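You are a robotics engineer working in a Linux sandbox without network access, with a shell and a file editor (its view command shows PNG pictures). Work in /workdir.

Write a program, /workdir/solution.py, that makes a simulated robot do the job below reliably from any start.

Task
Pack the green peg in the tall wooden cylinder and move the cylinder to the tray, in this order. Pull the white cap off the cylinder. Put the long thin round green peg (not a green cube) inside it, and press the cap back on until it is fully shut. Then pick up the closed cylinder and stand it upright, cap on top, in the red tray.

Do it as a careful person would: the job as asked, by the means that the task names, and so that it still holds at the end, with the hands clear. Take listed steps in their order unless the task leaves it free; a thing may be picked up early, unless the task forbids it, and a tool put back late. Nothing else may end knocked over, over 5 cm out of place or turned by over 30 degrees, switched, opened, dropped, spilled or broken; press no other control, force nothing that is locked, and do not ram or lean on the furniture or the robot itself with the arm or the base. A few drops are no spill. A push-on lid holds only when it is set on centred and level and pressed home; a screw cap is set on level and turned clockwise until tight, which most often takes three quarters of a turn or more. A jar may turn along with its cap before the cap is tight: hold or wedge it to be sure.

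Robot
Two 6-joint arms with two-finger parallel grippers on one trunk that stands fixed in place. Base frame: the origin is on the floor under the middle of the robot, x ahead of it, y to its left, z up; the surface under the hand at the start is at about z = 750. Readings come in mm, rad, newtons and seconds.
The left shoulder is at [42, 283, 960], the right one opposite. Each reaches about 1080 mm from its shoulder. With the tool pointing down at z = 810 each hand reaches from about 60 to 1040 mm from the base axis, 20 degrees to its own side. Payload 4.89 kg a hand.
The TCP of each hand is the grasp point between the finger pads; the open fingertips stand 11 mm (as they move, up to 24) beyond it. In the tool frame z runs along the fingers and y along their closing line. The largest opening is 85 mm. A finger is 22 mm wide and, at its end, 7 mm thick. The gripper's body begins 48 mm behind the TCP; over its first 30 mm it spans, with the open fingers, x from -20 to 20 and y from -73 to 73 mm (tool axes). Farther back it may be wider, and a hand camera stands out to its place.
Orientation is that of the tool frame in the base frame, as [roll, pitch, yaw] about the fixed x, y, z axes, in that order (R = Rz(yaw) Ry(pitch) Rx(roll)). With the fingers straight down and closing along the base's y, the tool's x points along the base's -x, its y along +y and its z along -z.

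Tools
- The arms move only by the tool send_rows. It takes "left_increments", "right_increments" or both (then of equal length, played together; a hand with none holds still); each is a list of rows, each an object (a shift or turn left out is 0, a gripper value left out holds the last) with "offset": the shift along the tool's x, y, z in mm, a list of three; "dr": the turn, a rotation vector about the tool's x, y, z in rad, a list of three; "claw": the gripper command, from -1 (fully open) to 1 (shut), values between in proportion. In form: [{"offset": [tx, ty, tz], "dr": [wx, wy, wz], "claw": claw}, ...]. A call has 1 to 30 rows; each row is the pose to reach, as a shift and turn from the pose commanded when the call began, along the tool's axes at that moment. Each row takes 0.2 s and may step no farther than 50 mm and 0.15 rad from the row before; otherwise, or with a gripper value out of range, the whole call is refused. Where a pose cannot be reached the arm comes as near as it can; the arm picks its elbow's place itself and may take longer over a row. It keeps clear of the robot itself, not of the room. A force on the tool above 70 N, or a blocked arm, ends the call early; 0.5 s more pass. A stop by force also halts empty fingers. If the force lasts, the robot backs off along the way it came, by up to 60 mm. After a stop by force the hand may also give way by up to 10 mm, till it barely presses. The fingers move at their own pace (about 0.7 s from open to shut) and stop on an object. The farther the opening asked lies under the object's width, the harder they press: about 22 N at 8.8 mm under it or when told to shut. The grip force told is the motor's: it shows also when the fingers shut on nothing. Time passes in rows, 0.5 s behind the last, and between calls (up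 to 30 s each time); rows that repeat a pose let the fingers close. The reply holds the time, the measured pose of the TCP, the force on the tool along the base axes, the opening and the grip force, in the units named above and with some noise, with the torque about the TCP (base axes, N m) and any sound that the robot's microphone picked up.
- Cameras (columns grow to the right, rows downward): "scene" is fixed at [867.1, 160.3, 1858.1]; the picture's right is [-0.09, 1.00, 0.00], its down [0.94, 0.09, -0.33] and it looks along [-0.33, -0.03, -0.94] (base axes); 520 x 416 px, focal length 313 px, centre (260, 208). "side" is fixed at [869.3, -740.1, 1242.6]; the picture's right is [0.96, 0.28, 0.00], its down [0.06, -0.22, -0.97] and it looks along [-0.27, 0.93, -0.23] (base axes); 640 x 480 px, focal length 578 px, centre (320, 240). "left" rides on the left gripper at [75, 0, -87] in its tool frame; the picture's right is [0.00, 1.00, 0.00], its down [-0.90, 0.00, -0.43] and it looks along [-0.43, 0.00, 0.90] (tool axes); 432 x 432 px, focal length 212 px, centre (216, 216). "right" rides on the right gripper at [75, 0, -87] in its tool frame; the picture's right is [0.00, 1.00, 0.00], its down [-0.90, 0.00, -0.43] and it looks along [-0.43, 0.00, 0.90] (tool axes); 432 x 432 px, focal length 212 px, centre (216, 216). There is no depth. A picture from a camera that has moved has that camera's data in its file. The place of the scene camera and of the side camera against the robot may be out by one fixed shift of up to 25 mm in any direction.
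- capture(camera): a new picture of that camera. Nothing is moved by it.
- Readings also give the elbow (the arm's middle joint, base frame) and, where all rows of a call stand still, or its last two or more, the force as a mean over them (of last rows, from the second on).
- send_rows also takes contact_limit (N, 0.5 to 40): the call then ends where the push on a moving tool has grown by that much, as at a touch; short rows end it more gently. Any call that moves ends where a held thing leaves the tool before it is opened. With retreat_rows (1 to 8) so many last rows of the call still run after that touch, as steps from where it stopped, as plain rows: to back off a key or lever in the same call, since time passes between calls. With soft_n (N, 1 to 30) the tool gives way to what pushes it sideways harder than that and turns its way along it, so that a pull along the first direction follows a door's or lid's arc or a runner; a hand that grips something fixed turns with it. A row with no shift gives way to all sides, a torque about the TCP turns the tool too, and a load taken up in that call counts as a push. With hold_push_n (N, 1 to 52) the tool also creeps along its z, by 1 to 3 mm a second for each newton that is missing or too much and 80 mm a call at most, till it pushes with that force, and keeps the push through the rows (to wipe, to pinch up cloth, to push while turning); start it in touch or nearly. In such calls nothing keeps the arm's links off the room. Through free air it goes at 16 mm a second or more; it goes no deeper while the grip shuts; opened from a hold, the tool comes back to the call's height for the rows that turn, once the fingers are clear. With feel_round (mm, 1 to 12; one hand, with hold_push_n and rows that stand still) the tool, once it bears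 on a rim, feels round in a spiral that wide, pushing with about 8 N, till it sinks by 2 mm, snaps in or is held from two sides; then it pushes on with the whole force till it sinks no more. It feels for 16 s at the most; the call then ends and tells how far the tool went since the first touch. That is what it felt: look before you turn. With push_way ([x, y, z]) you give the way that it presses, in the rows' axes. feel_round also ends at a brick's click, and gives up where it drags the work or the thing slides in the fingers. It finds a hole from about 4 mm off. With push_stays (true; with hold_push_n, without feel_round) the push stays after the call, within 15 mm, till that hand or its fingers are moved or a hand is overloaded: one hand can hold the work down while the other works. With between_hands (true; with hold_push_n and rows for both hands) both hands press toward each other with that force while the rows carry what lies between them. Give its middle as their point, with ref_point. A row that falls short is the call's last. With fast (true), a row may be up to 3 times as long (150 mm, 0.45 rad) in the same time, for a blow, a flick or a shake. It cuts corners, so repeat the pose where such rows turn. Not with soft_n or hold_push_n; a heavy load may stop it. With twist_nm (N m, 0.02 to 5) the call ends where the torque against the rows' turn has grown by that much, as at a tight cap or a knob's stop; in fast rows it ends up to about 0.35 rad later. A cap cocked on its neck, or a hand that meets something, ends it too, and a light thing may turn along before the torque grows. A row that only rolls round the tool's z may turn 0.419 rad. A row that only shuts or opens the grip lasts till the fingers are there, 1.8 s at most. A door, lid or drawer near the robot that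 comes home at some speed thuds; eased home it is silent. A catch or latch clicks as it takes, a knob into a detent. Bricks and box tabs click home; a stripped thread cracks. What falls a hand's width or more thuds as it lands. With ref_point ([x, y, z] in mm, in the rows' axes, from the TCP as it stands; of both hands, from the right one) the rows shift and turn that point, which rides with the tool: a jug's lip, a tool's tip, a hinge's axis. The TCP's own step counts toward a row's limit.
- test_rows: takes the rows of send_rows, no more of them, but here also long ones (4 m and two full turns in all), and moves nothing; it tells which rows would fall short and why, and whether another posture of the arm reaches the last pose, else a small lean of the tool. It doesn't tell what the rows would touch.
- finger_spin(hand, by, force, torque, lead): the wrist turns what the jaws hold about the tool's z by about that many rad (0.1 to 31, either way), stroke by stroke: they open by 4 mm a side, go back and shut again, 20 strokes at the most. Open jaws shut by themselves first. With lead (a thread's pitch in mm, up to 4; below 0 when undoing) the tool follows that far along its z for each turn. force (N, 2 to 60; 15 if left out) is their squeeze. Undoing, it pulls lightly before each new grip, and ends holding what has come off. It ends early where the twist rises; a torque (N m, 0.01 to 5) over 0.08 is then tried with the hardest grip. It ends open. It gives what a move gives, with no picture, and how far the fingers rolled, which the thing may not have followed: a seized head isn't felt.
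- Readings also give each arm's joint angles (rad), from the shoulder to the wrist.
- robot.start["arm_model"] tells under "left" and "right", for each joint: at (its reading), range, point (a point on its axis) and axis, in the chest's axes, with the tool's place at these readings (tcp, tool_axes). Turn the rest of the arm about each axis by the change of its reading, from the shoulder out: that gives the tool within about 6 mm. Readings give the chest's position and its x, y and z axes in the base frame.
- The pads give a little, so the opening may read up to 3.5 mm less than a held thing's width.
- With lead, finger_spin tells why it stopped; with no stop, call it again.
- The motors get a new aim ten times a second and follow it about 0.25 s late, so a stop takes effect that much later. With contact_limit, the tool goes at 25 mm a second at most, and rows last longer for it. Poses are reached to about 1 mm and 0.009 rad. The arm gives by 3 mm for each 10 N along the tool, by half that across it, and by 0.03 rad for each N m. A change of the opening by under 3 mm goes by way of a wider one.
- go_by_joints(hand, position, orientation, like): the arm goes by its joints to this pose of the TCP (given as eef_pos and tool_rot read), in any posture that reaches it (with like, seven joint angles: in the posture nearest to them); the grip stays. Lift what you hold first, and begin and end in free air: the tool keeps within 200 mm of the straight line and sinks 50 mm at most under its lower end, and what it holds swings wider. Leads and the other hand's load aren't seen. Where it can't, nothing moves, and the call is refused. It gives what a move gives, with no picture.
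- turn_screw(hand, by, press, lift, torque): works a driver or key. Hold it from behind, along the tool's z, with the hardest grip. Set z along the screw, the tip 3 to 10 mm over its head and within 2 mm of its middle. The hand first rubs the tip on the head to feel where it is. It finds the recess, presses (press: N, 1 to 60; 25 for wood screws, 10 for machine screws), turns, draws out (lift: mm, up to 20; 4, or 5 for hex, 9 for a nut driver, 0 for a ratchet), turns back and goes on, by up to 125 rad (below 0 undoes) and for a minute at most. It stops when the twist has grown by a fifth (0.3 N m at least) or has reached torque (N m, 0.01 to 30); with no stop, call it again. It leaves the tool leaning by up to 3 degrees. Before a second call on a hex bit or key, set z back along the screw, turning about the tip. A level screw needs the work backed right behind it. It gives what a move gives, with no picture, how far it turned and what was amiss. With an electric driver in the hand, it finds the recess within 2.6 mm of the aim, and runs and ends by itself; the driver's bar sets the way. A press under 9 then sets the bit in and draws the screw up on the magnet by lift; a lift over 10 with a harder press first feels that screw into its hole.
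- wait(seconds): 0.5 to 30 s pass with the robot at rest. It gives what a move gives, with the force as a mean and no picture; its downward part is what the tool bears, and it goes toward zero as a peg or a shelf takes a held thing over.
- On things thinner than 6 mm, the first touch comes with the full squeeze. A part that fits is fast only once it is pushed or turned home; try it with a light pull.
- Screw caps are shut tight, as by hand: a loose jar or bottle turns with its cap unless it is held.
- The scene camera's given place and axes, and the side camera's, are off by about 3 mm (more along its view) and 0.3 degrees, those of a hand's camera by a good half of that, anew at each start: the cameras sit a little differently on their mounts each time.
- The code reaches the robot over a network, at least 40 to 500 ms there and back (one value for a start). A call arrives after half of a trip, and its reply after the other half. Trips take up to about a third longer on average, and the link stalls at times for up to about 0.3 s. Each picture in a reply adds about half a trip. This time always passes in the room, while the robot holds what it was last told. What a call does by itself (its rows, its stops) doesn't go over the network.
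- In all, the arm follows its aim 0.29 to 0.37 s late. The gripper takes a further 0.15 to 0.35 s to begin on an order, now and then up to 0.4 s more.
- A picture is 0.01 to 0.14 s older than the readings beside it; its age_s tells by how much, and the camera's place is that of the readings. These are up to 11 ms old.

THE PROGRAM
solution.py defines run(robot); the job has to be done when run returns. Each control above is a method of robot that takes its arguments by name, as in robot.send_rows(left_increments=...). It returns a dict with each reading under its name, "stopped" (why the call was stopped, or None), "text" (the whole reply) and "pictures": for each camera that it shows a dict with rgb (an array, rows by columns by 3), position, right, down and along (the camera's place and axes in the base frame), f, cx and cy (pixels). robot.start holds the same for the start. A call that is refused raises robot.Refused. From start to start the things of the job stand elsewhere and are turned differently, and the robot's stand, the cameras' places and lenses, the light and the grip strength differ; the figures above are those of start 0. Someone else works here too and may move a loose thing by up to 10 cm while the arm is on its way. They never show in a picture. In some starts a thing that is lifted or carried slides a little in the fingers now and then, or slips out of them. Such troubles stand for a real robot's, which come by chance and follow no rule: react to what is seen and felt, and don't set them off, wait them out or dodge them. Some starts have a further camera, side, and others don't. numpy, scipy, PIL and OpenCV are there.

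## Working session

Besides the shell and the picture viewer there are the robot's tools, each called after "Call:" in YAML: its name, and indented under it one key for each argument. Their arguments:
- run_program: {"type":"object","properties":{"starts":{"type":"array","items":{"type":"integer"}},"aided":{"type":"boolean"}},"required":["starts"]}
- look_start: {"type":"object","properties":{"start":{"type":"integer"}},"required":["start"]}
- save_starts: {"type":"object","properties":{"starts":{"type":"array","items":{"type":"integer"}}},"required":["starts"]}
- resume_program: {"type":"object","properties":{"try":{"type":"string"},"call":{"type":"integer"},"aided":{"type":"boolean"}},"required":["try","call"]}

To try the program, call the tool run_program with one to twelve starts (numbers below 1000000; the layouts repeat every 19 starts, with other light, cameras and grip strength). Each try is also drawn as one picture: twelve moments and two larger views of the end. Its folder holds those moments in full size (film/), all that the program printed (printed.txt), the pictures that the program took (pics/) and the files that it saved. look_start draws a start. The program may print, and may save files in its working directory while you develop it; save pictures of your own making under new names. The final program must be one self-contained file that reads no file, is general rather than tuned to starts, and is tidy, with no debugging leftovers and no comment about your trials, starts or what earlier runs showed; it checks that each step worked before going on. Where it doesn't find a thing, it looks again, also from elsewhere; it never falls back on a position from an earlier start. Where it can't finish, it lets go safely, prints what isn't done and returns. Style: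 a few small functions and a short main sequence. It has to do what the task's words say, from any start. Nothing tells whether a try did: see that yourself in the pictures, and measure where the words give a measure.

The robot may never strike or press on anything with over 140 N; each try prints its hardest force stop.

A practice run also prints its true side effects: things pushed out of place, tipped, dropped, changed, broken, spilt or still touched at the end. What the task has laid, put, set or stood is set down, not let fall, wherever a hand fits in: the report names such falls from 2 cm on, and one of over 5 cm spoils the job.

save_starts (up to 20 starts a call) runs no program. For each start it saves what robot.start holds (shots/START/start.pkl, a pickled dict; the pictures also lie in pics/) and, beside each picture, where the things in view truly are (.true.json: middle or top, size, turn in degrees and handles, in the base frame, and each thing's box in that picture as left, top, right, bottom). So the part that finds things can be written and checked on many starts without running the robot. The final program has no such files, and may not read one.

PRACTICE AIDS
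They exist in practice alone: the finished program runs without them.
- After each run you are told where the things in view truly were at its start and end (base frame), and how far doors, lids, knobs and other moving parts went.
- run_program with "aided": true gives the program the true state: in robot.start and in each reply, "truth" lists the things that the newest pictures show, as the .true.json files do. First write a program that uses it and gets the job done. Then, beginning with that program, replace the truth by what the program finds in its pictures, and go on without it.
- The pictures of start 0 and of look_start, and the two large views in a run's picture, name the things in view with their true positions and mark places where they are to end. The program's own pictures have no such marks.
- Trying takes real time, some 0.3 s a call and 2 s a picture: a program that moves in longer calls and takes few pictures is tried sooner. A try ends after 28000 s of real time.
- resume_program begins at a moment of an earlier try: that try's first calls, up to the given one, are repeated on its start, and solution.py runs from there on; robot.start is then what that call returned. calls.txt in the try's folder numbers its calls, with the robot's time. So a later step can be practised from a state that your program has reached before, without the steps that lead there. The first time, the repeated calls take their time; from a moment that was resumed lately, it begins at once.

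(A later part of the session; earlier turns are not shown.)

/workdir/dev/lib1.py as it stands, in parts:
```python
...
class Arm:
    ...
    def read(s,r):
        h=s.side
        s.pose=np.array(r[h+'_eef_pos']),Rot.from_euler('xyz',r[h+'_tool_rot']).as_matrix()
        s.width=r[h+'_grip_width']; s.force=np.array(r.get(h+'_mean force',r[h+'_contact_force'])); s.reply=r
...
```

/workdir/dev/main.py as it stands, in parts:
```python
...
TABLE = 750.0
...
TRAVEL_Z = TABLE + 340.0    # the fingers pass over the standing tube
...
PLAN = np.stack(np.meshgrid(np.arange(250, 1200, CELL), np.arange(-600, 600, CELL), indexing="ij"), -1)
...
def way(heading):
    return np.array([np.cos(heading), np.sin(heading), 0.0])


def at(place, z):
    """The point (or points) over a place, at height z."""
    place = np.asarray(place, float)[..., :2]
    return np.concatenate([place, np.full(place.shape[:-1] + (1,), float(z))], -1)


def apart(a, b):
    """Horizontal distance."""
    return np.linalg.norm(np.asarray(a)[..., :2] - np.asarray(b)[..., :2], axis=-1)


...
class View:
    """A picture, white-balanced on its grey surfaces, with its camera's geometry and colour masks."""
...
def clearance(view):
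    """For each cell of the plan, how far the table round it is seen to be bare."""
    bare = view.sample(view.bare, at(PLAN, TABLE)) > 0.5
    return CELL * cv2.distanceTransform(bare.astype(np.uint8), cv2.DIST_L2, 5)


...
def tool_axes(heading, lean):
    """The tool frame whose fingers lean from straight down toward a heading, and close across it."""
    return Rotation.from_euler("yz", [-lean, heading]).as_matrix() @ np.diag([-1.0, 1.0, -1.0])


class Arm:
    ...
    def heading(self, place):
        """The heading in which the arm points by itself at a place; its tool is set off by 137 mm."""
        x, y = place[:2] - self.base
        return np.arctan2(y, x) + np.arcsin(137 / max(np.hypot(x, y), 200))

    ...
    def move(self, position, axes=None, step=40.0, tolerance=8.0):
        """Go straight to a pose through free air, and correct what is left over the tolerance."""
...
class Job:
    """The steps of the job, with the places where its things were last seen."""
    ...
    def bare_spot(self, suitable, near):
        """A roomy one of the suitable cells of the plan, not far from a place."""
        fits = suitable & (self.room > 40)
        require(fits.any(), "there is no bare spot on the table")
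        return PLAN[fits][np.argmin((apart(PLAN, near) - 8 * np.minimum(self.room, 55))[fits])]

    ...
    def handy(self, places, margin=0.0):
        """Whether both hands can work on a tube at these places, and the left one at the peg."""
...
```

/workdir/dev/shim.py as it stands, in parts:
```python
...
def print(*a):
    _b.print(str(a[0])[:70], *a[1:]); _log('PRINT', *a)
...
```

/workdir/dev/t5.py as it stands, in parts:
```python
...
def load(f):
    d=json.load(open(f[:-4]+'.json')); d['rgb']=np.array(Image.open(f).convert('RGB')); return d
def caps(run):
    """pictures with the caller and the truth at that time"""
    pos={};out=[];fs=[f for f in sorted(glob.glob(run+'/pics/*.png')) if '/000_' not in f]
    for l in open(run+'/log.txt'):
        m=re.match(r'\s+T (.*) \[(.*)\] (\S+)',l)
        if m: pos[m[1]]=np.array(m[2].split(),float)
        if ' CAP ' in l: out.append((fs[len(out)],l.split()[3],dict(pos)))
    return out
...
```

```bash
cd /workdir/dev; cat main.py | sed -n 1,330p
```

```text
"""Pack the green peg in the wooden tube, press the cap on, and stand the tube in the red tray.

The left hand handles the tube and the peg, the right hand the cap. Lengths are in mm, in the base frame.
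"""
import cv2
import numpy as np
from scipy.spatial.transform import Rotation

TABLE = 750.0
TUBE_RADIUS = 25.7
SHOULDER, MOUTH, CAP_TOP = 213.0, 236.0, 240.0      # heights over the tube's foot
CAP_WIDTH = 53.0
PEG_LENGTH, PEG_WIDTH = 70.0, 16.0
PEG_Z = TABLE + PEG_WIDTH / 2
TRAY_SIZE, TRAY_HEIGHT = (152.0, 102.0), 26.0

GRIP_Z = TABLE + 148.0      # of the side grip on the tube
GRIP_LEAN = 1.13            # of the side grip, from straight down
GRIP_SHORT = 3.0            # the TCP stays this far before the tube's axis
PEG_BEYOND = 18.0           # a peg taken from the table lies this far beyond the TCP
CARRY_Z = GRIP_Z + 155.0    # the carried tube clears the things on the table, even if it slides
TRAVEL_Z = TABLE + 340.0    # the fingers pass over the standing tube
CAP_REACH = 800.0           # from an arm's base, for work on the cap from above
SIDE_REACH = (550.0, 1000.0)    # from an arm's base, for the side grip
HAND_ROOM, WRIST_ROOM = 125.0, 150.0    # between the tube and an arm that picks the peg up
OPEN, PEG_OPENING = 85.0, 26.0
TRIES = 5

UP = np.array([0.0, 0.0, 1.0])
CELL = 2.0
PLAN = np.stack(np.meshgrid(np.arange(250, 1200, CELL), np.arange(-600, 600, CELL), indexing="ij"), -1)
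LOOKOUTS = [(440, 200), (440, -100), (640, 150), (620, -100), (300, 50), (500, 420)]


class Setback(Exception):
    """A step did not work out."""


def require(condition, trouble):
    if not condition:
        raise Setback(trouble)


def way(heading):
    return np.array([np.cos(heading), np.sin(heading), 0.0])


def at(place, z):
    """The point (or points) over a place, at height z."""
    place = np.asarray(place, float)[..., :2]
    return np.concatenate([place, np.full(place.shape[:-1] + (1,), float(z))], -1)


def apart(a, b):
    """Horizontal distance."""
    return np.linalg.norm(np.asarray(a)[..., :2] - np.asarray(b)[..., :2], axis=-1)


def aligned(heading, other):
    """Of the two headings of a line, the one nearer to another heading."""
    return heading - np.pi * np.round((heading - other) / np.pi)


def within(offsets, heading, size, margin=0.0):
    """Which offsets lie in a rectangle of this size and heading."""
    along, across = offsets @ way(heading)[:2], offsets @ way(heading + np.pi / 2)[:2]
    return (abs(along) <= size[0] / 2 + margin) & (abs(across) <= size[1] / 2 + margin)


# ---------------------------------------------------------------- seeing

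class View:
    """A picture, white-balanced on its grey surfaces, with its camera's geometry and colour masks."""

    def __init__(self, picture):
        self.eye = np.array(picture["position"], float)
        self.axes = np.array([picture["right"], picture["down"], picture["along"]], float)
        self.focal, self.centre = picture["f"], np.array([picture["cx"], picture["cy"]]) - 0.5
        rgb = cv2.GaussianBlur(np.asarray(picture["rgb"], np.float32), (0, 0), 0.6)
        grey = rgb[(np.ptp(rgb, axis=2) < 0.25 * rgb.max(2)) & (rgb.max(2) > 40)]
        rgb /= np.median(grey[grey.sum(1) >= np.median(grey.sum(1))], axis=0)
        r, g, b = cv2.split(rgb)
        light, chroma = (r + g + b) / 3, np.ptp(rgb, axis=2)
        self.light, self.warmth = light, g - b
        self.wood = (r > 0.14) & (g > 0.64 * r) & (g < 0.9 * r) & (b > 0.27 * r) & (b < 0.66 * r)
        self.green = (g > 0.08) & (g > 1.25 * r) & (g > 1.07 * b)
        self.red = (r > 0.2) & (g < 0.64 * r) & (b > 0.68 * g) & (b < 1.15 * g)
        self.robot = (light < 0.4) & (chroma < 0.06)
        edge = np.hypot(*np.gradient(cv2.GaussianBlur(light, (0, 0), 0.8)))
        self.grey = (light > 0.35) & (chroma < 0.15 * light)
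        self.bare = (light > 0.62) & (chroma < 0.1) & (edge < 0.025)

    def sample(self, image, points):
        """Values of an image where these points show; zero outside the picture."""
        local = (points - self.eye) @ self.axes.T
        pixels = self.centre + self.focal * local[..., :2] / np.maximum(local[..., 2:], 1e-3)
        pixels = np.clip(pixels, -9, 9999).astype(np.float32)
        return cv2.remap(image.astype(np.float32), pixels, None, cv2.INTER_LINEAR)

    def bearing(self, place):
        """Level unit vectors from the camera toward a place, and across that line."""
        toward = at(place, 0) - at(self.eye, 0)
        toward /= np.linalg.norm(toward, axis=-1, keepdims=True) + 1e-9
        return toward, np.cross(UP, toward)


def tube_fit(view, places):
    """How well a view shows an upright wooden tube at each of a grid of places (1 at best)."""
    toward, across = view.bearing(places)
    evidence = np.where(view.wood, 1.0, np.where(view.robot, 0.0, -1.0))
    axis = [at(places, TABLE + z) for z in np.linspace(10, SHOULDER - 28, 8)]
    inside = [view.sample(evidence, p + s * across) for p in axis for s in (-15, 0, 15)]
    beside = [view.sample(view.wood, p + s * across) for p in axis for s in (-34, 34)]
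    toe = view.sample(evidence, at(places, TABLE + 4) - 20 * toward)
    before = view.sample(view.wood, at(places, TABLE) - 36 * toward)
    return 0.9 * np.mean(inside, 0) + 0.1 * toe - 0.7 * np.mean(beside, 0) - 0.15 * before


def find_tube(*views):
    """The rough place of the standing tube, or None."""
    places = PLAN[::3, ::3]
    fit = np.mean([tube_fit(view, places) for view in views], 0)
    return places.reshape(-1, 2)[fit.argmax()] if fit.max() > 0.65 else None


def measure_tube(view, place, low, high):
    """The tube's axis between two heights over its foot, from the sides of its outline in a close view."""
    sideways = np.arange(-45, 45.1, 0.25)
    for _ in range(2):
        toward, across = view.bearing(place)
        sheet = at(place, TABLE) + np.linspace(low, high, 25)[:, None, None] * UP + sideways[:, None] * across
        seen = view.sample(view.wood, sheet)[:, len(sideways) // 2] > 0.5
        require(seen.sum() >= 5, "the tube is not where it was")
        slope = np.gradient(np.median(view.sample(view.warmth, sheet)[seen], axis=0))
        sides = []
        for sign in (-1, 1):
            rise = np.where(sign * sideways > 8, -sign * slope, 0)
            peak = np.maximum(rise - 0.5 * rise.max(), 0) * (abs(sideways - sideways[rise.argmax()]) < 4)
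            require(peak.any(), "the tube's outline is unclear")
            sides.append(np.arctan2(np.average(sideways, weights=peak), apart(place, view.eye)))
        middle, distance = np.mean(sides), TUBE_RADIUS / np.sin((sides[1] - sides[0]) / 2)
        place = (view.eye + distance * (np.cos(middle) * toward + np.sin(middle) * across))[:2]
    return place


def measure_swing(view, grip):
    """The angle by which a tube, gripped at this point, leans away from the camera, from how its outline tapers."""
    toward, across = view.bearing(grip)
    rises, sideways = np.linspace(-115, -20, 41)[:, None, None], np.arange(10, 45, 0.5)[:, None]
    swings = np.arange(-0.4, 0.4, 0.005)

    def sharpness(swing, side):
        sheet = grip + rises * (UP + swing * toward) + side * sideways * across
        return np.sum(np.gradient(view.sample(view.light, sheet).mean(0)) ** 2)
    return np.mean([swings[np.argmax([sharpness(swing, side) for swing in swings])] for side in (-1, 1)])


def cap_is_on(view, place):
    """Whether the wood ends at the tube's shoulder, so that the cap covers the neck."""
    toward, across = view.bearing(place)
    heights = np.arange(SHOULDER - 25, MOUTH + 15)
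    strip = at(place, TABLE) - 24 * toward + heights[:, None, None] * UP + np.linspace(-6, 6, 5)[:, None] * across
    return heights[0] + view.sample(view.wood, strip).mean(1).sum() < (SHOULDER + MOUTH) / 2


def find_flat(view, mask, z, size, least, where=True):
    """Place and heading of a lone rectangular patch of a colour, lying at height z, or None."""
    plan = view.sample(mask, at(PLAN, z))
    reach = np.hypot(*size) // (2 * CELL) + 8
    span = CELL * np.arange(-reach, reach + 1)
    offsets = np.stack(np.meshgrid(span, span, indexing="ij"), -1)
    best = (least, None, None)
    for heading in np.arange(0, np.pi, np.pi / 24):
        core = within(offsets, heading, size, -2)
        ring = within(offsets, heading, size, 9) & ~within(offsets, heading, size, 3)
        fit = where * cv2.filter2D(plan, -1, (core / core.sum() - 1.5 * ring / ring.sum()).astype(np.float32))
        if fit.max() > best[0]:
            best = (fit.max(), PLAN.reshape(-1, 2)[fit.argmax()], heading)
    if best[1] is None:
        return None
    patch = PLAN[(plan > 0.5) & within(PLAN - best[1], best[2], size, 8)]
    middle, sides, turn = cv2.minAreaRect(patch.astype(np.float32))
    return np.array(middle), np.radians(turn + 90 * (sides[0] < sides[1]))


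def find_peg(view):
    """Only a steep view tells the peg from a green cube."""
    steep = apart(PLAN, view.eye) < 0.95 * (view.eye[2] - TABLE)
    return find_flat(view, view.green, PEG_Z, (PEG_LENGTH, PEG_WIDTH), 0.68, steep)


def find_tray(view):
    found = find_flat(view, view.red, TABLE + TRAY_HEIGHT, TRAY_SIZE, 0.5)
    return found and found[0]


def peg_grips(view, place, heading):
    """Grips on the peg as (TCP, heading, opening): by its sides where there is most room, else by its ends."""
    along, across = way(heading), way(heading + np.pi / 2)

    def crowding(shift):
        lengthwise = shift + np.linspace(-14, 14, 15)[:, None, None]
        sideways = np.outer([-1, 1], PEG_OPENING / 2 + np.linspace(0, 18, 7)).reshape(-1, 1)
        feet = at(place, TABLE) + lengthwise * along + sideways * across
        return abs(shift) - 1000 * view.sample(view.grey, feet).mean()
    shifts = sorted(range(-18, 28, 9), key=crowding)[:4]
    return ([(at(place, PEG_Z + PEG_BEYOND) + shift * along, heading, PEG_OPENING) for shift in shifts] +
            [(at(place, PEG_Z + 11) + shift * across, heading + np.pi / 2, OPEN) for shift in (0, -6, 6)])


def clearance(view):
    """For each cell of the plan, how far the table round it is seen to be bare."""
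    bare = view.sample(view.bare, at(PLAN, TABLE)) > 0.5
    return CELL * cv2.distanceTransform(bare.astype(np.uint8), cv2.DIST_L2, 5)


# ---------------------------------------------------------------- moving

def tool_axes(heading, lean):
    """The tool frame whose fingers lean from straight down toward a heading, and close across it."""
    return Rotation.from_euler("yz", [-lean, heading]).as_matrix() @ np.diag([-1.0, 1.0, -1.0])


class Arm:
    """One arm with its gripper and its camera."""

    def __init__(self, robot, side):
        self.robot, self.side, self.heard = robot, side, ""
        self.base = np.array(robot.start["arm_model"][side]["point"][0][:2])
        self.note(robot.start)

    def note(self, reply):
        self.position = np.array(reply[self.side + "_eef_pos"])
        self.axes = Rotation.from_euler("xyz", reply[self.side + "_tool_rot"]).as_matrix()
        self.width = reply[self.side + "_grip_width"]
        self.squeezing = reply[self.side + "_gripper_force"] > 5

    def holds(self, *widths):
        return self.squeezing and any(-4 < self.width - width < 2 for width in widths)

    def heading(self, place):
        """The heading in which the arm points by itself at a place; its tool is set off by 137 mm."""
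        x, y = place[:2] - self.base
        return np.arctan2(y, x) + np.arcsin(137 / max(np.hypot(x, y), 200))

    def send(self, rows, **options):
        """Play rows. True if something stopped the hand."""
        reply = self.robot.send_rows(**{self.side + "_increments": rows}, **options)
        self.note(reply)
        self.heard += reply["text"]
        return bool(reply["stopped"])

    def glide(self, position, axes, step, **options):
        """Go straight toward a pose in rows of this length. True if something stopped the hand."""
        for _ in range(3):
            shift = self.axes.T @ (position - self.position)
            turn = Rotation.from_matrix(self.axes.T @ axes).as_rotvec()
            count = int(np.ceil(max(np.linalg.norm(shift) / step, np.linalg.norm(turn) / 0.13, 1)))
            shares = np.minimum(np.arange(1, min(count + 2, 30) + 1) / count, 1)
            stopped = self.send([{"offset": list(s * shift), "dr": list(s * turn)} for s in shares], **options)
            if stopped or shares[-1] == 1:
                break
        return stopped

    def move(self, position, axes=None, step=40.0, tolerance=8.0):
        """Go straight to a pose through free air, and correct what is left over the tolerance."""
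        axes = self.axes if axes is None else axes
        for _ in range(3):
            require(not self.glide(position, axes, step), f"the {self.side} hand was stopped on its way")
            miss = np.linalg.norm(position - self.position)
            if miss < tolerance:
                return
        require(miss < 8, f"the {self.side} hand cannot reach its goal")

    def rise(self):
        """Go up to a height above all things on the table. An open hand draws back as well."""
        if self.position[2] < TRAVEL_Z - 10:
            back = 0 if self.squeezing else 80
            self.move(at(self.position - back * self.axes[:, 2], TRAVEL_Z), tolerance=60)

    def travel(self, position, axes):
        """Go to a pose over the things on the table."""
        self.rise()
        if position[2] < TRAVEL_Z:
            self.move(at(position, TRAVEL_Z), axes, tolerance=60)
        self.move(position, axes)

    def lower(self, z, force):
        """Go down gently to a height. True if the hand or its load touched something before that."""
        return self.glide(at(self.position, z), self.axes, 6.0, contact_limit=force)

    def push(self, force, **options):
        """Creep along the fingers until they push with this force."""
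        self.send([{}] * 15, hold_push_n=force, **options)

    def set_opening(self, width):
        self.send([{"claw": 1 - 2 * min(width / OPEN, 1)}] * 2)

    def look(self):
        return View(self.robot.capture(camera=self.side)["pictures"][self.side])

    def look_from(self, place):
        self.travel(at(place, TABLE + 470), tool_axes(0, 0.45))
        return self.look()

    def look_at(self, place, back, z, lean):
        heading = self.heading(place)
        self.travel(at(place, z) - back * way(heading), tool_axes(heading, lean))
        return self.look()


# ---------------------------------------------------------------- the job

class Job:
    """The steps of the job, with the places where its things were last seen."""

    def __init__(self, robot):
        self.left, self.right = Arm(robot, "left"), Arm(robot, "right")
        self.tube = self.peg = self.tray = None
        self.room = np.zeros(PLAN.shape[:2])    # bare table round each cell of the plan
        self.taken_from = None                  # where the gripped tube last stood
        self.heading = None                     # of the left hand toward the tube
        self.cap_seat = None                    # right TCP on the shut cap, from the tube's foot, in tool axes

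    # -- finding things

    def park_right(self):
        self.right.travel(at(self.right.base + (460, 0), TRAVEL_Z), tool_axes(0, 0))

    def search(self, finder, name, *views):
```

```bash
cd /workdir/dev; cat main.py | sed -n 331,700p; cat mk.sh; cat shim.py
```

```text
        """What a finder sees in these views, or else from one lookout after the other."""
        for view in views:
            if (found := finder(view)) is not None:
                return found
        for place in LOOKOUTS:
            if (found := finder(self.left.look_from(place))) is not None:
                return found
        raise Setback(f"the {name} is nowhere to be seen")

    def survey(self):
        views = [self.left.look_from((440, 200)), self.right.look_from((440, -200))]
        self.park_right()
        self.room = np.max([clearance(view) for view in views], 0)
        self.tube = self.search(find_tube, "tube", *views)
        self.peg = self.search(find_peg, "peg", *views)[0]
        self.tray = self.search(find_tray, "tray", *views)

    def bare_spot(self, suitable, near):
        """A roomy one of the suitable cells of the plan, not far from a place."""
        fits = suitable & (self.room > 40)
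        require(fits.any(), "there is no bare spot on the table")
        return PLAN[fits][np.argmin((apart(PLAN, near) - 8 * np.minimum(self.room, 55))[fits])]

    # -- handling the tube

    def sight_tube(self):
        """Bring the left hand before and above the tube, and see where that stands."""
        for _ in range(TRIES):
            view = self.left.look_at(self.tube, 200, TRAVEL_Z, 0.9)
            before, self.tube = self.tube, self.search(find_tube, "tube", view)
            if apart(before, self.tube) < 40:
                self.heading = self.left.heading(self.tube)
                return
        raise Setback("the tube does not stay in its place")

    def approach_tube(self, back, z, lean, **options):
        """Put the left TCP this far before the tube's axis."""
        self.left.move(at(self.tube, z) - back * way(self.heading), tool_axes(self.heading, lean), **options)

    def check_tube(self, heights=(60, 135), leeway=12.0):
        """Measure the tube's place from close by."""
        view = self.left.look()
        before, self.tube = self.tube, measure_tube(view, self.tube, *heights)
        require(apart(before, self.tube) < leeway, "the tube has moved")
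        return view

    def face_tube(self):
        """Bring the left hand level with the tube and look at it."""
        self.sight_tube()
        self.approach_tube(115, GRIP_Z + 10, GRIP_LEAN)
        return self.check_tube((60, 190), leeway=35)

    def grip_tube(self):
        """Take the standing tube from the side, watching it as the hand draws near."""
        left = self.left
        self.face_tube()
        left.set_opening(OPEN)
        for back in (80, 52, 27, GRIP_SHORT):
            self.approach_tube(back, GRIP_Z, GRIP_LEAN, step=15)
            self.check_tube()
        self.approach_tube(GRIP_SHORT, GRIP_Z, GRIP_LEAN, tolerance=1.0)
        left.set_opening(0)
        require(left.holds(2 * TUBE_RADIUS), "the left hand missed the tube")
        self.check_tube()
        ahead = way(self.heading)
        self.tube = self.taken_from = (left.position + ((at(self.tube, 0) - left.position) @ ahead) * ahead)[:2]

    def carry_tube(self, place):
        """Bring the gripped tube over a place, and turn it upright if it has swung in the fingers."""
        self.left.move(at(self.left.position, CARRY_Z), step=10)
        self.tube, self.heading = place, self.left.heading(place)
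        lean = GRIP_LEAN
        for _ in range(3):
            self.approach_tube(GRIP_SHORT, CARRY_Z, lean, step=25, tolerance=2.0)
            require(self.left.holds(2 * TUBE_RADIUS), "the tube slipped out")
            swing = measure_swing(self.left.look(), at(place, CARRY_Z))
            if abs(swing) < 0.045:
                break
            lean += swing

    def set_tube_down(self):
        require(self.left.lower(GRIP_Z - 50, 3), "the tube does not come to stand")

    def release_tube(self):
        """Let go of the standing tube, draw back and look at it."""
        self.left.set_opening(OPEN)
        self.left.move(self.left.position - 110 * way(self.heading), step=25)
        return self.check_tube(leeway=25)

    def handy(self, places, margin=0.0):
        """Whether both hands can work on a tube at these places, and the left one at the peg."""
        heading, reach = self.left.heading(self.peg), apart(places, self.left.base)
        wrist = at(self.peg, 0) - 110 * way(heading)
        forearm = wrist + 130 * way(heading + np.pi / 2)
        return np.min([CAP_REACH - apart(places, self.right.base), reach - SIDE_REACH[0], SIDE_REACH[1] - reach,
                       apart(places, self.peg) - HAND_ROOM, apart(places, wrist) - WRIST_ROOM,
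                       apart(places, forearm) - WRIST_ROOM], 0) > margin

    def make_tube_handy(self):
        """If need be, move the tube to a bare spot that suits both hands."""
        if not self.handy(self.tube):
            spot = self.bare_spot(self.handy(PLAN, 15), self.tube)
            self.grip_tube()
            self.carry_tube(spot)
            self.set_tube_down()
            self.release_tube()

    def hold_tube_for_cap(self):
        """Hold the tube where it stands and bring the right hand over it."""
        self.make_tube_handy()
        self.grip_tube()
        require(apart(self.tube, self.right.base) < CAP_REACH + 15, "the cap is out of reach")
        self.right.travel(at(self.tube, TRAVEL_Z), tool_axes(self.heading, 0))

    def leave_tube(self):
        """Take both hands off the tube and look at it."""
        self.park_right()
        self.set_tube_down()
        return self.release_tube()

    # -- the cap

    def pull_cap(self):
        right = self.right
        if right.holds(CAP_WIDTH):
            view = self.face_tube()
        else:
            self.hold_tube_for_cap()
            right.move(at(self.tube, TABLE + CAP_TOP - 3), tool_axes(self.heading, 0), step=20, tolerance=0.8)
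            right.set_opening(0)
            require(right.holds(CAP_WIDTH), "the right hand missed the cap")
            self.cap_seat = right.axes.T @ (right.position - at(self.tube, TABLE))
            right.move(right.position + 55 * UP, step=4)
            if "pop" not in right.heard:
                right.lower(TABLE + CAP_TOP - 5, 10)
                right.set_opening(OPEN)
                raise Setback("the cap did not come off")
            view = self.leave_tube()
        require(not cap_is_on(view, self.tube), "the cap is still on")

    def set_cap_on(self):
        """Put the held cap on the tube's neck, feeling for that if need be, push it down and let go."""
        right, axes = self.right, tool_axes(self.heading, 0)
        seat = at(self.tube, TABLE) + axes @ self.cap_seat
        over_neck = seat[2] + 12
        right.move(seat + 50 * UP, axes, step=20, tolerance=0.6)
        right.heard = ""
        right.lower(over_neck, 2)
        right.push(8)
        if right.position[2] < over_neck:
            right.push(22)
        if "snap" not in right.heard:
            right.push(20, feel_round=6)
        require(right.position[2] < over_neck, "the cap does not go on the neck")
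        right.set_opening(OPEN)

    def push_cap_home(self):
        """Press on the middle of the cap with the shut fingertips."""
        self.right.move(at(self.tube, TABLE + CAP_TOP + 60), step=20)
        self.right.set_opening(0)
        require(self.right.lower(TABLE + CAP_TOP + 15, 3), "the cap is not on the tube")
        self.right.push(30)

    def press_cap_on(self):
        self.hold_tube_for_cap()
        if self.right.holds(CAP_WIDTH):
            self.set_cap_on()
        if "snap" not in self.right.heard:
            self.push_cap_home()
        require("snap" in self.right.heard, "the cap did not snap shut")
        require(cap_is_on(self.leave_tube(), self.tube), "the cap is not on the tube")

    # -- the peg

    def check_peg(self):
        """A view from close above the peg, with its place and heading in it."""
        view = self.left.look()
        found = find_peg(view)
        require(found is not None and apart(found[0], self.peg) < 12, "the peg has moved")
        self.peg = found[0]
        return view, *found

    def grip_peg(self):
        """Take the lying peg from above, by the first grip for which both fingers get down to the table."""
        left = self.left
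        self.peg, heading = self.search(find_peg, "peg", left.look_at(self.peg, 50, TRAVEL_Z, 0))
        require(apart(self.peg, left.base) < CAP_REACH + 100, "the peg is out of reach")
        self.make_tube_handy()
        natural = left.heading(self.peg)
        heading = aligned(heading, natural)
        left.travel(at(self.peg, PEG_Z + 80), tool_axes(heading, 0))
        for grip, turn, opening in peg_grips(*self.check_peg()):
            axes = tool_axes(aligned(turn, (heading + natural) / 2), 0)
            left.set_opening(opening)
            left.move(at(grip, PEG_Z + 60), axes, tolerance=1.0)
            self.check_peg()
            left.lower(grip[2], 4)
            if left.position[2] < grip[2] + 3:
                left.set_opening(0)
                return
            left.move(at(left.position, PEG_Z + 70))
        raise Setback("there is no room for the fingers beside the peg")

    def pick_peg(self):
        """Take the peg by its sides; if only its ends are free, lay it on a bare spot first."""
        self.grip_peg()
        if self.left.holds(PEG_LENGTH):
            self.peg = self.lay_down(self.left)
            self.grip_peg()
        require(self.left.holds(PEG_WIDTH), "the left hand missed the peg")

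    def put_peg_in(self):
        left, mouth = self.left, TABLE + MOUTH
        self.pick_peg()
        self.sight_tube()
        for back, leeway in ((135, 35), (85, 12)):
            self.approach_tube(back, mouth + 50, np.pi / 2)
            self.check_tube((170, 210), leeway)
        self.approach_tube(85, mouth + 90, np.pi / 2)
        self.approach_tube(PEG_BEYOND, mouth + 90, np.pi / 2, step=20, tolerance=1.5)
        require(not left.lower(mouth + 16, 2), "the peg does not go into the tube")
        self.check_tube((170, 210), leeway=8)
        require(left.holds(PEG_WIDTH), "the peg slipped out")
        left.heard = ""
        left.set_opening(40)
        if "thud" not in left.heard:
            require(find_peg(left.look_at(self.tube, 150, TRAVEL_Z, 0.3)) is None, "the peg is not in the tube")

    # -- the tray

    def off_tray(self):
        """How far the tube is from the tray's middle, as the right hand sees that now."""
        found = find_tray(self.right.look_at(self.tray, 200, TABLE + 430, 0.3))
        require(found is not None, "the tray is not where it was")
        self.tray = found
        return apart(self.tube, self.tray)

    def stand_in_tray(self):
        self.tray = self.search(find_tray, "tray", self.left.look_at(self.tray, 50, TRAVEL_Z, 0))
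        self.grip_tube()
        for _ in range(TRIES):
            self.carry_tube(self.tray)
            if self.off_tray() < 8:
                break
        require(apart(self.tube, self.tray) < 14, "the tube cannot be brought over the tray")
        self.set_tube_down()
        require(cap_is_on(self.release_tube(), self.tube), "the cap is not on the tube")
        require(self.off_tray() < 30, "the tube is not in the tray")
        self.left.rise()
        self.park_right()

    # -- when things go wrong

    def recover(self):
        """Get the right hand out of the way, and put down what the left hand holds."""
        if not self.right.holds(CAP_WIDTH):
            self.right.set_opening(OPEN)
        self.park_right()
        if self.left.holds(2 * TUBE_RADIUS):
            if apart(self.left.position, self.taken_from) > 15:
                self.carry_tube(self.taken_from)
            self.set_tube_down()
            self.release_tube()
        elif self.left.holds(PEG_WIDTH, PEG_LENGTH):
            self.peg = self.lay_down(self.left)
        elif self.left.squeezing:
            self.left.set_opening(self.left.width + 10)

    def lay_down(self, arm):
        """Lay a held peg or cap on a bare spot, and tell which."""
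        suitable = (abs(apart(PLAN, arm.base) - 600) < 200) & (apart(PLAN, self.tube) > 200)
        spot = self.bare_spot(suitable, arm.position)
        arm.travel(at(spot, TABLE + 90), tool_axes(arm.heading(spot), 0))
        arm.lower(TABLE, 3)
        arm.set_opening(arm.width + 15)
        arm.rise()
        return spot

    def let_go(self, arm):
        """Empty a hand and take it away."""
        if arm.holds(PEG_WIDTH, PEG_LENGTH) or arm is self.right and arm.holds(CAP_WIDTH):
            self.lay_down(arm)
        elif arm.holds(2 * TUBE_RADIUS):
            self.set_tube_down()
        arm.set_opening(arm.width + 30)
        arm.rise()


def works(robot, action, *arguments):
    """Carry out an action. False, with a word on why, if it did not work."""
    try:
        action(*arguments)
        return True
    except (Setback, robot.Refused) as trouble:
        print(f"Setback: {trouble}.")
        return False


def achieves(robot, job, step):
    """Try a step until it works, setting things straight in between."""
    for _ in range(TRIES):
        if works(robot, step):
            return True
        if not works(robot, job.recover) and job.left.squeezing:
            break
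    return False


def run(robot):
    job = Job(robot)
    steps = [("find the things", job.survey), ("pull the cap off", job.pull_cap),
             ("put the peg in", job.put_peg_in), ("press the cap on", job.press_cap_on),
             ("stand the tube in the tray", job.stand_in_tray)]
    for done, (_, step) in enumerate(steps):
        if not achieves(robot, job, step):
            for arm in (job.left, job.right):
                works(robot, job.let_go, arm)
            print("Not done:", "; ".join(name for name, _ in steps[done:]) + ".")
            return
    print("Done: the closed tube stands in the tray with the peg inside.")
#!/bin/sh
cd /workdir/dev
if [ "$1" = dev ]; then cat main.py shim.py $2 > ../solution.py; else cp main.py ../solution.py; fi
python3 -m py_compile ../solution.py && rm -rf ../__pycache__


# ---- development logging
import re as _re, sys as _sys, traceback as _tb, builtins as _b
np.set_printoptions(precision=1, suppress=True, linewidth=200)
_LOG = open('log.txt', 'w')
def _log(*a): _b.print(*a, file=_LOG, flush=True)
def print(*a):
    _b.print(str(a[0])[:70], *a[1:]); _log('PRINT', *a)
class _Shim:
    def __init__(s, robot):
        s.r = robot; s.start = robot.start; s.known = {}; s.n = 0; s.truth(robot.start)
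    def where(s):
        return '/'.join(f.name for f in _tb.extract_stack() if f.filename == __file__ or 'solution' in f.filename if f.name not in ('run', '_run', 'works', 'send', 'send_rows', 'where', 'glide', 'capture', '<module>'))
    def truth(s, r):
        for t in r.get('truth', []):
            p = np.array(t.get('centre', t.get('top'))); n = t['name']; key = (p, t.get('tilt'))
            if n in ('wooden cylinder', 'thin peg', 'white cylinder cap', 'tray red'):
                if n not in s.known or np.abs(s.known[n][0] - p).max() > 1.5 or s.known[n][1] != key[1]:
                    _log('        T', n, p, t.get('tilt'), t['yaw']); s.known[n] = key
    def send_rows(s, **k):
        r = s.r.send_rows(**k); s.n += 1
        h = 'left' if 'left_increments' in k else 'right'
        extra = [l[:150] for l in r['text'].split('\n') if not _re.match('left|right|chest|time', l)]
        _log('%3d %6.1f' % (s.n, r['time']), h[0], s.where(), len(k[h + '_increments']), np.array(r[h + '_eef_pos']), 'F', np.array(r.get(h + '_mean force', r[h + '_contact_force'])), 'w', r[h + '_grip_width'], r[h + '_gripper_force'], *extra)
        s.truth(r); return r
    def capture(s, **k):
        r = s.r.capture(**k); s.n += 1
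        _log('%3d       ' % s.n, 'CAP', k['camera'], s.where()); s.truth(r)
        return r
    def __getattr__(s, n): return getattr(s.r, n)
def _wrap(name):
    f = globals()[name]
    def g(*a, **k):
        out = f(*a, **k); _log('        =', name, out); return out
    globals()[name] = g
for _n in [n for n in list(globals()) if n.startswith(('find_', 'measure_', 'cap_is')) and n != 'find_flat']: _wrap(_n)
_run = run
def run(robot):
    try: _run(_Shim(robot))
    except Exception:
        _log(_tb.format_exc()); _b.print(_tb.format_exc()[-400:])
```

```bash
cd /workdir/dev; cat t11.py; cat ev.py; ls /workdir; cat x2.py
```

```text
from t5 import *
import pickle
class R: start=pickle.load(open('../shots/0/start.pkl','rb'))
seen=set()
for run in sorted(glob.glob('../runs/01[1246]*')):
    n=int(run.split('start')[1])%19
    C=[(f,T) for f,w,T in caps(run) if 'survey' in w][:2]
    j=Job(R);vs=[View(load(f)) for f,T in C]
    j.room=np.max([clearance(v) for v in vs],0);T=caps(run)[2][2]
    j.tube=T['wooden cylinder'][:2];j.peg=T['thin peg'][:2]
    if j.handy(j.tube): print(n,'stays',end=' | ');continue
    sp=j.bare_spot(j.handy(PLAN,15),j.left.base);print(n,sp.astype(int),'r%d'%j.room[tuple(((sp-PLAN[0,0])/2).astype(int))],'d%d'%apart(sp,j.left.base),end=' | ')
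"""events in dev logs: things moved without a hand, slides in the grip, setbacks"""
import sys,re,glob,numpy as np
np.set_printoptions(precision=0,suppress=True)
for run in sorted(glob.glob('/workdir/runs/%s_start*'%sys.argv[1])):
    L=open(run+'/log.txt').read().split('\n');out=[]
    pos={};hand={'l':None,'r':None};w={'l':85,'r':85};g={'l':0,'r':0};held={};calls=[]
    for l in L:
        m=re.match(r'\s*(\d+)\s+([\d.]+) ([lr]) (\S+) \d+ \[(.*?)\] F \[(.*?)\] w (\S+) (\S+)(.*)',l)
        if m: calls.append([m,{}]);continue
        m=re.match(r'\s+T (.*) \[(.*)\] (\S+)',l)
        if m:
            p=np.array(m[2].split(),float)
            if calls: calls[-1][1][m[1]]=(p,m[3])
            else: pos[m[1]]=p
        if l.startswith('PRINT') or 'Error' in l: calls[-1][1].setdefault('msg',[]).append(l[6:90])
    for m,T in calls:
        h=m[3];p=np.array(m[5].split(),float);old=hand[h];hand[h]=p;w[h]=float(m[7]);g[h]=float(m[8]);tag='#%s %s'%(m[1],'/'.join(m[4].split('/')[-3:]))
        if 'stopped' in m[9] and 'changed by' not in m[9]: out.append(tag+m[9][:110])
        for n,v in T.items():
            if n=='msg': continue
            q,t=v;d=q-pos.get(n,q);pos[n]=q
            holder={'wooden cylinder':('l',51),'thin peg':('l',15.5),'white cylinder cap':('r',52.5)}.get(n)
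            inhand=holder and g[holder[0]]>5 and abs(w[holder[0]]-holder[1])<4
            tubeheld=g['l']>5 and abs(w['l']-51)<4
            if inhand:
                rel=q[2]-hand[holder[0]][2];ref={'wooden cylinder':-30,'white cylinder cap':-10}.get(n)
                if n=='thin peg' and 'approach_tube' in m[4] and (int(t)>4 and m[4].count('put_peg_in/approach')): out.append('%s PEG rel %s tilt %s'%(tag,q-hand['l'],t))
                if n=='thin peg' and m[4].endswith('put_peg_in/lower'): out.append('peg-tcp %s tilt %s peg-tube %s'%(q-hand['l'],t,(q-pos['wooden cylinder'])[:2]))
                if ref and (abs(rel-held.get(n,ref))>4.5 or int(t)>3): out.append('%s SLIDE %s rel %.0f tilt %s'%(tag,n[:6],rel-ref,t));held[n]=rel
            else:
                held.pop(n,None)
                if np.linalg.norm(d)>8 and not(tubeheld and n!='tray red') and not (n=='thin peg' and np.linalg.norm((q-pos['wooden cylinder'])[:2])<20) and not(n[:5]=='white' and np.linalg.norm(q-pos['wooden cylinder']-[0,0,109])<5):
                    out.append('%s MOVED %s by %s to %s tilt %s hand %s->%s'%(tag,n[:6],d,q,t,old,p))
        out+=['   '+x for x in T.get('msg',[]) if x[:4]!='Done']
    c,t=pos['wooden cylinder'],pos['tray red']
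    print(run.split('_')[-1],'tube-tray',c-t,'peg',pos['thin peg']-c,'cap',pos['white cylinder cap']-c,'t',calls[-1][0][2]);[print('    ',o) for o in out]
dev
my
pics
runs
shots
solution.py
start0

# ---- experiment: the first pick only has the grips by the ends
_pg = peg_grips; _cnt = [0]
def peg_grips(*a):
    _cnt[0] += 1
    g = _pg(*a)
    return g[4:] if _cnt[0] == 1 else g
```

```bash
cd /workdir/dev; cat > t12.py <<'E'
from t5 import *
import pickle
class R: start=pickle.load(open('../shots/0/start.pkl','rb'))
for run in sorted(glob.glob('../runs/01[16]*'), key=lambda r:int(r.split('start')[1])%19):
    n=int(run.split('start')[1])%19
    C=[(f,T) for f,w,T in caps(run) if 'survey' in w][:2]
    j=Job(R);vs=[View(load(f)) for f,T in C]
    j.room=np.max([clearance(v) for v in vs],0);T=caps(run)[2][2]
    j.tube=T['wooden cylinder'][:2];j.peg=T['thin peg'][:2]
    print(n,'tube',j.tube.astype(int),'dL%d dR%d'%(apart(j.tube,j.left.base),apart(j.tube,j.right.base)),'peg',j.peg.astype(int),'dL%d'%apart(j.peg,j.left.base),'tray',T['tray red'][:2].astype(int),end=' ')
    if j.handy(j.tube): print('stays');continue
    for lim in (1000,900,860):
        try: sp=j.bare_spot(j.handy(PLAN,15)&(apart(PLAN,j.left.base)<lim),j.tube)
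        except Setback: print('none',end=' | ');continue
        print(sp.astype(int),'r%d'%j.room[tuple(((sp-PLAN[0,0])/2).astype(int))],'d%d'%apart(sp,j.left.base),end=' | ')
    print()
print(j.left.base,j.right.base)
E
python3 t12.py
```

```text
0 tube [968  99] dL963 dR1045 peg [524 -29] dL645 tray [610  80] [ 814 -212] r55 d983 | [ 700 -212] r56 d899 | [668 -34] r41 d758 | 
0 tube [968  99] dL963 dR1045 peg [524 -29] dL645 tray [610  80] [ 814 -212] r55 d983 | [ 700 -212] r55 d899 | [ 632 -222] r55 d859 | 
1 tube [1022   94] dL1015 dR1090 peg [574 -29] dL682 tray [660  80] [ 814 -212] r56 d983 | [ 700 -212] r56 d899 | [ 636 -218] r55 d859 | 
1 tube [1022   94] dL1015 dR1090 peg [574 -29] dL682 tray [660  80] [ 816 -210] r55 d984 | [ 694 -218] r55 d899 | [ 640 -212] r55 d857 | 
2 tube [739 -57] dL829 dR769 peg [624 -29] dL720 tray [710  80] [ 756 -212] r55 d940 | [ 690 -216] r55 d895 | [ 646 -208] r56 d858 | 
2 tube [739 -57] dL829 dR769 peg [624 -29] dL720 tray [710  80] [ 754 -214] r55 d939 | [ 682 -214] r55 d888 | [ 642 -212] r56 d859 | 
3 tube [802  74] dL818 dR891 peg [524 -29] dL645 tray [625  61] [ 802 -212] r55 d974 | [ 700 -212] r56 d899 | [ 632 -222] r55 d859 | 
3 tube [802  74] dL818 dR891 peg [524 -28] dL644 tray [625  61] [ 816 -210] r55 d984 | [ 700 -212] r56 d899 | [ 632 -222] r55 d859 | 
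4 tube [977 176] dL948 dR1093 peg [574 -29] dL682 tray [660  80] [ 816 -210] r54 d984 | [ 694 -218] r54 d899 | [ 636 -216] r55 d858 | 
4 tube [977 176] dL948 dR1093 peg [574 -29] dL682 tray [660  80] [ 814 -212] r55 d983 | [ 702 -210] r54 d899 | [ 630 -214] r55 d852 | 
5 tube [921  41] dL940 dR976 peg [574 -79] dL716 tray [660  30] [ 770 -262] r56 d984 | [ 636 -270] r56 d898 | [ 600 -246] r55 d857 | 
5 tube [921  41] dL940 dR976 peg [574 -78] dL715 tray [660  30] [736 -80] r40 d840 | [736 -80] r40 d840 | [736 -80] r40 d840 | 
6 tube [847 117] dL843 dR952 peg [524 -29] dL645 tray [610  80] [ 800 -210] r55 d971 | [ 700 -212] r56 d899 | [ 642 -212] r56 d859 | 
6 tube [847 117] dL843 dR952 peg [524 -29] dL645 tray [610  80] [ 816 -210] r56 d984 | [674 -30] r40 d761 | [674 -30] r40 d761 | 
7 tube [1010  132] dL992 dR1098 peg [574  21] dL650 tray [660 130] [ 802 -164] r55 d944 | [ 744 -164] r56 d899 | [ 678 -178] r56 d859 | 
7 tube [1010  132] dL992 dR1098 peg [574  21] dL650 tray [660 130] [ 800 -162] r55 d941 | [ 746 -162] r55 d899 | [ 678 -176] r55 d858 | 
8 tube [915  72] dL923 dR986 peg [624 -29] dL720 tray [710  80] [ 812 -214] r56 d983 | [ 688 -220] r55 d896 | [ 642 -212] r55 d859 | 
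8 tube [915  72] dL923 dR986 peg [624 -29] dL720 tray [710  80] [ 814 -206] r55 d979 | [ 696 -216] r55 d899 | [ 646 -208] r56 d858 | 
9 tube [968 128] dL953 dR1060 peg [574 -78] dL715 tray [660  30] [ 772 -260] r56 d984 | [ 632 -264] r55 d891 | [ 600 -248] r55 d858 | 
9 tube [968 128] dL953 dR1060 peg [574 -79] dL716 tray [660  30] [ 770 -262] r56 d984 | [ 632 -266] r55 d893 | [ 590 -236] r55 d843 | 
10 tube [907 101] dL905 dR994 peg [524 -29] dL645 tray [610  80] [ 814 -212] r56 d983 | [ 702 -210] r56 d899 | [ 640 -214] r54 d859 | 
10 tube [907 101] dL905 dR994 peg [524 -29] dL645 tray [610  80] [ 812 -214] r56 d983 | [ 700 -212] r56 d899 | [ 626 -226] r55 d858 | 
11 tube [933  39] dL952 dR986 peg [574 -29] dL682 tray [685  43] [ 808 -212] r55 d979 | [ 700 -212] r54 d899 | [ 634 -220] r56 d859 | 
11 tube [933  39] dL952 dR986 peg [574 -29] dL682 tray [685  43] [ 816 -210] r54 d984 | [ 690 -222] r54 d899 | [ 634 -220] r55 d859 | 
[ 60. 420.] [  60. -420.]
```

View /workdir/start0/pics/000_scene.png

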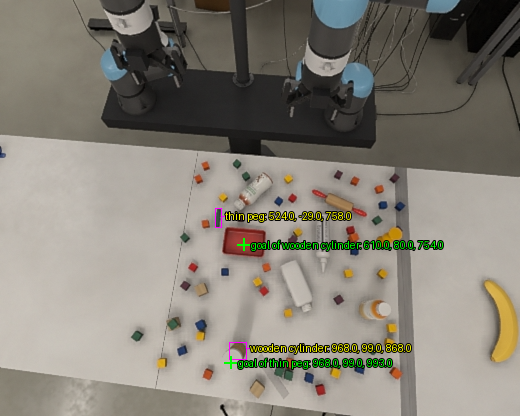

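```bash
cd /workdir/dev; cp main.py main_016.py; python3 - <<'E'
s=open('main.py').read()
def rep(a,b):
    global s
    assert s.count(a)==1,(a,s.count(a))
    s=s.replace(a,b)
rep('''    def rise(self):
        """Go up to a height above all things on the table. An open hand draws back as well."""
        if self.position[2] < TRAVEL_Z - 10:
            back = 0 if self.squeezing else 80
            self.move(at(self.position - back * self.axes[:, 2], TRAVEL_Z), tolerance=60)

    def travel(self, position, axes):
        """Go to a pose over the things on the table."""
        self.rise()
        if position[2] < TRAVEL_Z:
            self.move(at(position, TRAVEL_Z), axes, tolerance=60)
        self.move(position, axes)
''','''    def overhead(self, position, axes):
        """The point over a pose, or the nearest one within reach, that is above all things on the table."""
        wrist = at(position - WRIST_BEHIND * axes[:, 2], 0) - at(self.base, 0)
        excess = max(1 - WRIST_REACH / np.linalg.norm(wrist), 0)
        return at(position, max(position[2], TRAVEL_Z)) - excess * wrist

    def rise(self):
        """Go up to a height above all things on the table. An open hand draws back as well."""
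        if self.position[2] < TRAVEL_Z - 10:
            back = 0 if self.squeezing else 80
            self.move(self.overhead(self.position - back * self.axes[:, 2], self.axes), tolerance=60)

    def travel(self, position, axes):
        """Go to a pose over the things on the table."""
        self.rise()
        self.move(self.overhead(position, axes), axes)
        if position[2] < TRAVEL_Z:
            self.move(position, axes)
''')
rep('''CAP_REACH = 800.0           # from an arm's base, for work on the cap from above
SIDE_REACH = (550.0, 1000.0)    # from an arm's base, for the side grip
''','''LOOK_Z = TABLE + 470.0      # the fingers pass over the carried tube
WRIST_BEHIND = 242.0        # behind the TCP
WRIST_REACH = 820.0         # from an arm's base, with the TCP at TRAVEL_Z
CAP_REACH = 800.0           # from an arm's base, for work on the cap from above
LOW_REACH = (550.0, 905.0)  # from an arm's base, for work just over the table
''')
rep('''reach - SIDE_REACH[0], SIDE_REACH[1] - reach,''','''reach - LOW_REACH[0], LOW_REACH[1] - reach,''')
rep('''apart(self.peg, left.base) < CAP_REACH + 100''','''apart(self.peg, left.base) < LOW_REACH[1]''')
rep('''self.travel(at(place, TABLE + 470), tool_axes(0, 0.45))''','''self.travel(at(place, LOOK_Z), tool_axes(0, 0.45))''')
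rep('''at(self.right.base + (460, 0), TRAVEL_Z)''','''at(self.right.base + (460, 0), LOOK_Z)''')
open('main.py','w').write(s)
E
cat > t13.py <<'E'
from t5 import *
import pickle
class R: start=pickle.load(open('../shots/0/start.pkl','rb'))
rng=np.random.default_rng(0);seen=set()
for run in sorted(glob.glob('../runs/01[1246]*'), key=lambda r:int(r.split('start')[1])%19):
    n=int(run.split('start')[1])%19
    if n in seen: continue
    seen.add(n)
    C=[(f,T) for f,w,T in caps(run) if 'survey' in w][:2]
    j=Job(R);vs=[View(load(f)) for f,T in C]
    j.room=np.max([clearance(v) for v in vs],0);T=caps(run)[2][2]
    j.tube=T['wooden cylinder'][:2];j.peg=T['thin peg'][:2]
    print(n,'tube',j.tube.astype(int),'peg',j.peg.astype(int),end=' ')
    if not j.handy(j.tube): j.tube=j.bare_spot(j.handy(PLAN,15),j.tube)
    print('->',j.tube.astype(int),end=' ')
    peg0=j.peg;none=0;sp=[]
    for k in range(40):
        a=rng.uniform(0,6.3)
        j.peg=peg0+rng.uniform(30,100)*way(a)[:2] if k<20 else j.tube-60*way(j.left.heading(j.tube))[:2]+rng.uniform(0,70)*way(a)[:2]
        if not j.handy(j.tube):
            try: sp.append((k,j.bare_spot(j.handy(PLAN,15),j.tube)))
            except Setback: none+=1
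    a=np.array([p for k,p in sp]);print('moved-peg re-moves',sum(k<20 for k,p in sp),'none',none,a.min(0),a.max(0),'min dR %d'%apart(a,j.right.base).min())
E
python3 t13.py
```

```text
0 tube [968  99] peg [524 -29] -> [ 688 -210] moved-peg re-moves 0 none 0 [ 516. -344.] [ 642. -252.] min dR 462
1 tube [1022   94] peg [574 -29] -> [ 674 -224] moved-peg re-moves 0 none 0 [ 532. -334.] [ 608. -280.] min dR 479
2 tube [739 -57] peg [624 -29] -> [ 672 -210] moved-peg re-moves 1 none 0 [ 542. -328.] [ 690. -208.] min dR 490
3 tube [802  74] peg [524 -29] -> [ 686 -212] moved-peg re-moves 0 none 0 [ 526. -338.] [ 634. -258.] min dR 473
4 tube [977 176] peg [574 -29] -> [ 678 -220] moved-peg re-moves 0 none 0 [ 512. -346.] [ 618. -272.] min dR 458
5 tube [921  41] peg [574 -79] -> [ 622 -264] moved-peg re-moves 1 none 0 [ 458. -374.] [ 570. -306.] min dR 400
6 tube [847 117] peg [524 -29] -> [ 686 -212] moved-peg re-moves 0 none 0 [ 530. -334.] [ 628. -264.] min dR 477
7 tube [1010  132] peg [574  21] -> [ 730 -164] moved-peg re-moves 0 none 0 [ 588. -294.] [ 692. -206.] min dR 542
8 tube [915  72] peg [624 -29] -> [ 680 -218] moved-peg re-moves 1 none 0 [ 526. -338.] [ 654. -240.] min dR 473
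9 tube [968 128] peg [574 -78] -> [ 626 -262] moved-peg re-moves 2 none 0 [ 488. -358.] [ 570. -308.] min dR 432
10 tube [907 101] peg [524 -29] -> [ 688 -210] moved-peg re-moves 0 none 0 [ 548. -324.] [ 622. -270.] min dR 497
11 tube [933  39] peg [574 -29] -> [ 680 -218] moved-peg re-moves 0 none 0 [ 522. -340.] [ 616. -274.] min dR 468
12 tube [893 161] peg [574  21] -> [ 734 -160] moved-peg re-moves 0 none 0 [ 588. -296.] [ 672. -222.] min dR 542
13 tube [999  64] peg [574 -78] -> [732 -82] moved-peg re-moves 9 none 0 [ 624. -268.] [ 634. -260.] min dR 584
14 tube [700 -53] peg [574 -29] -> [700 -53] moved-peg re-moves 10 none 0 [ 658. -238.] [ 684. -214.] min dR 625
15 tube [959  27] peg [574 -79] -> [ 628 -262] moved-peg re-moves 0 none 0 [ 460. -370.] [ 560. -314.] min dR 403
16 tube [946  99] peg [574 -79] -> [736 -82] moved-peg re-moves 2 none 0 [ 614. -252.] [ 614. -252.] min dR 578
17 tube [860  75] peg [524 -29] -> [664 -36] moved-peg re-moves 13 none 0 [ 664. -212.] [ 676. -212.] min dR 638
18 tube [966 185] peg [574  22] -> [ 732 -162] moved-peg re-moves 0 none 0 [ 574. -304.] [ 692. -206.] min dR 526
```

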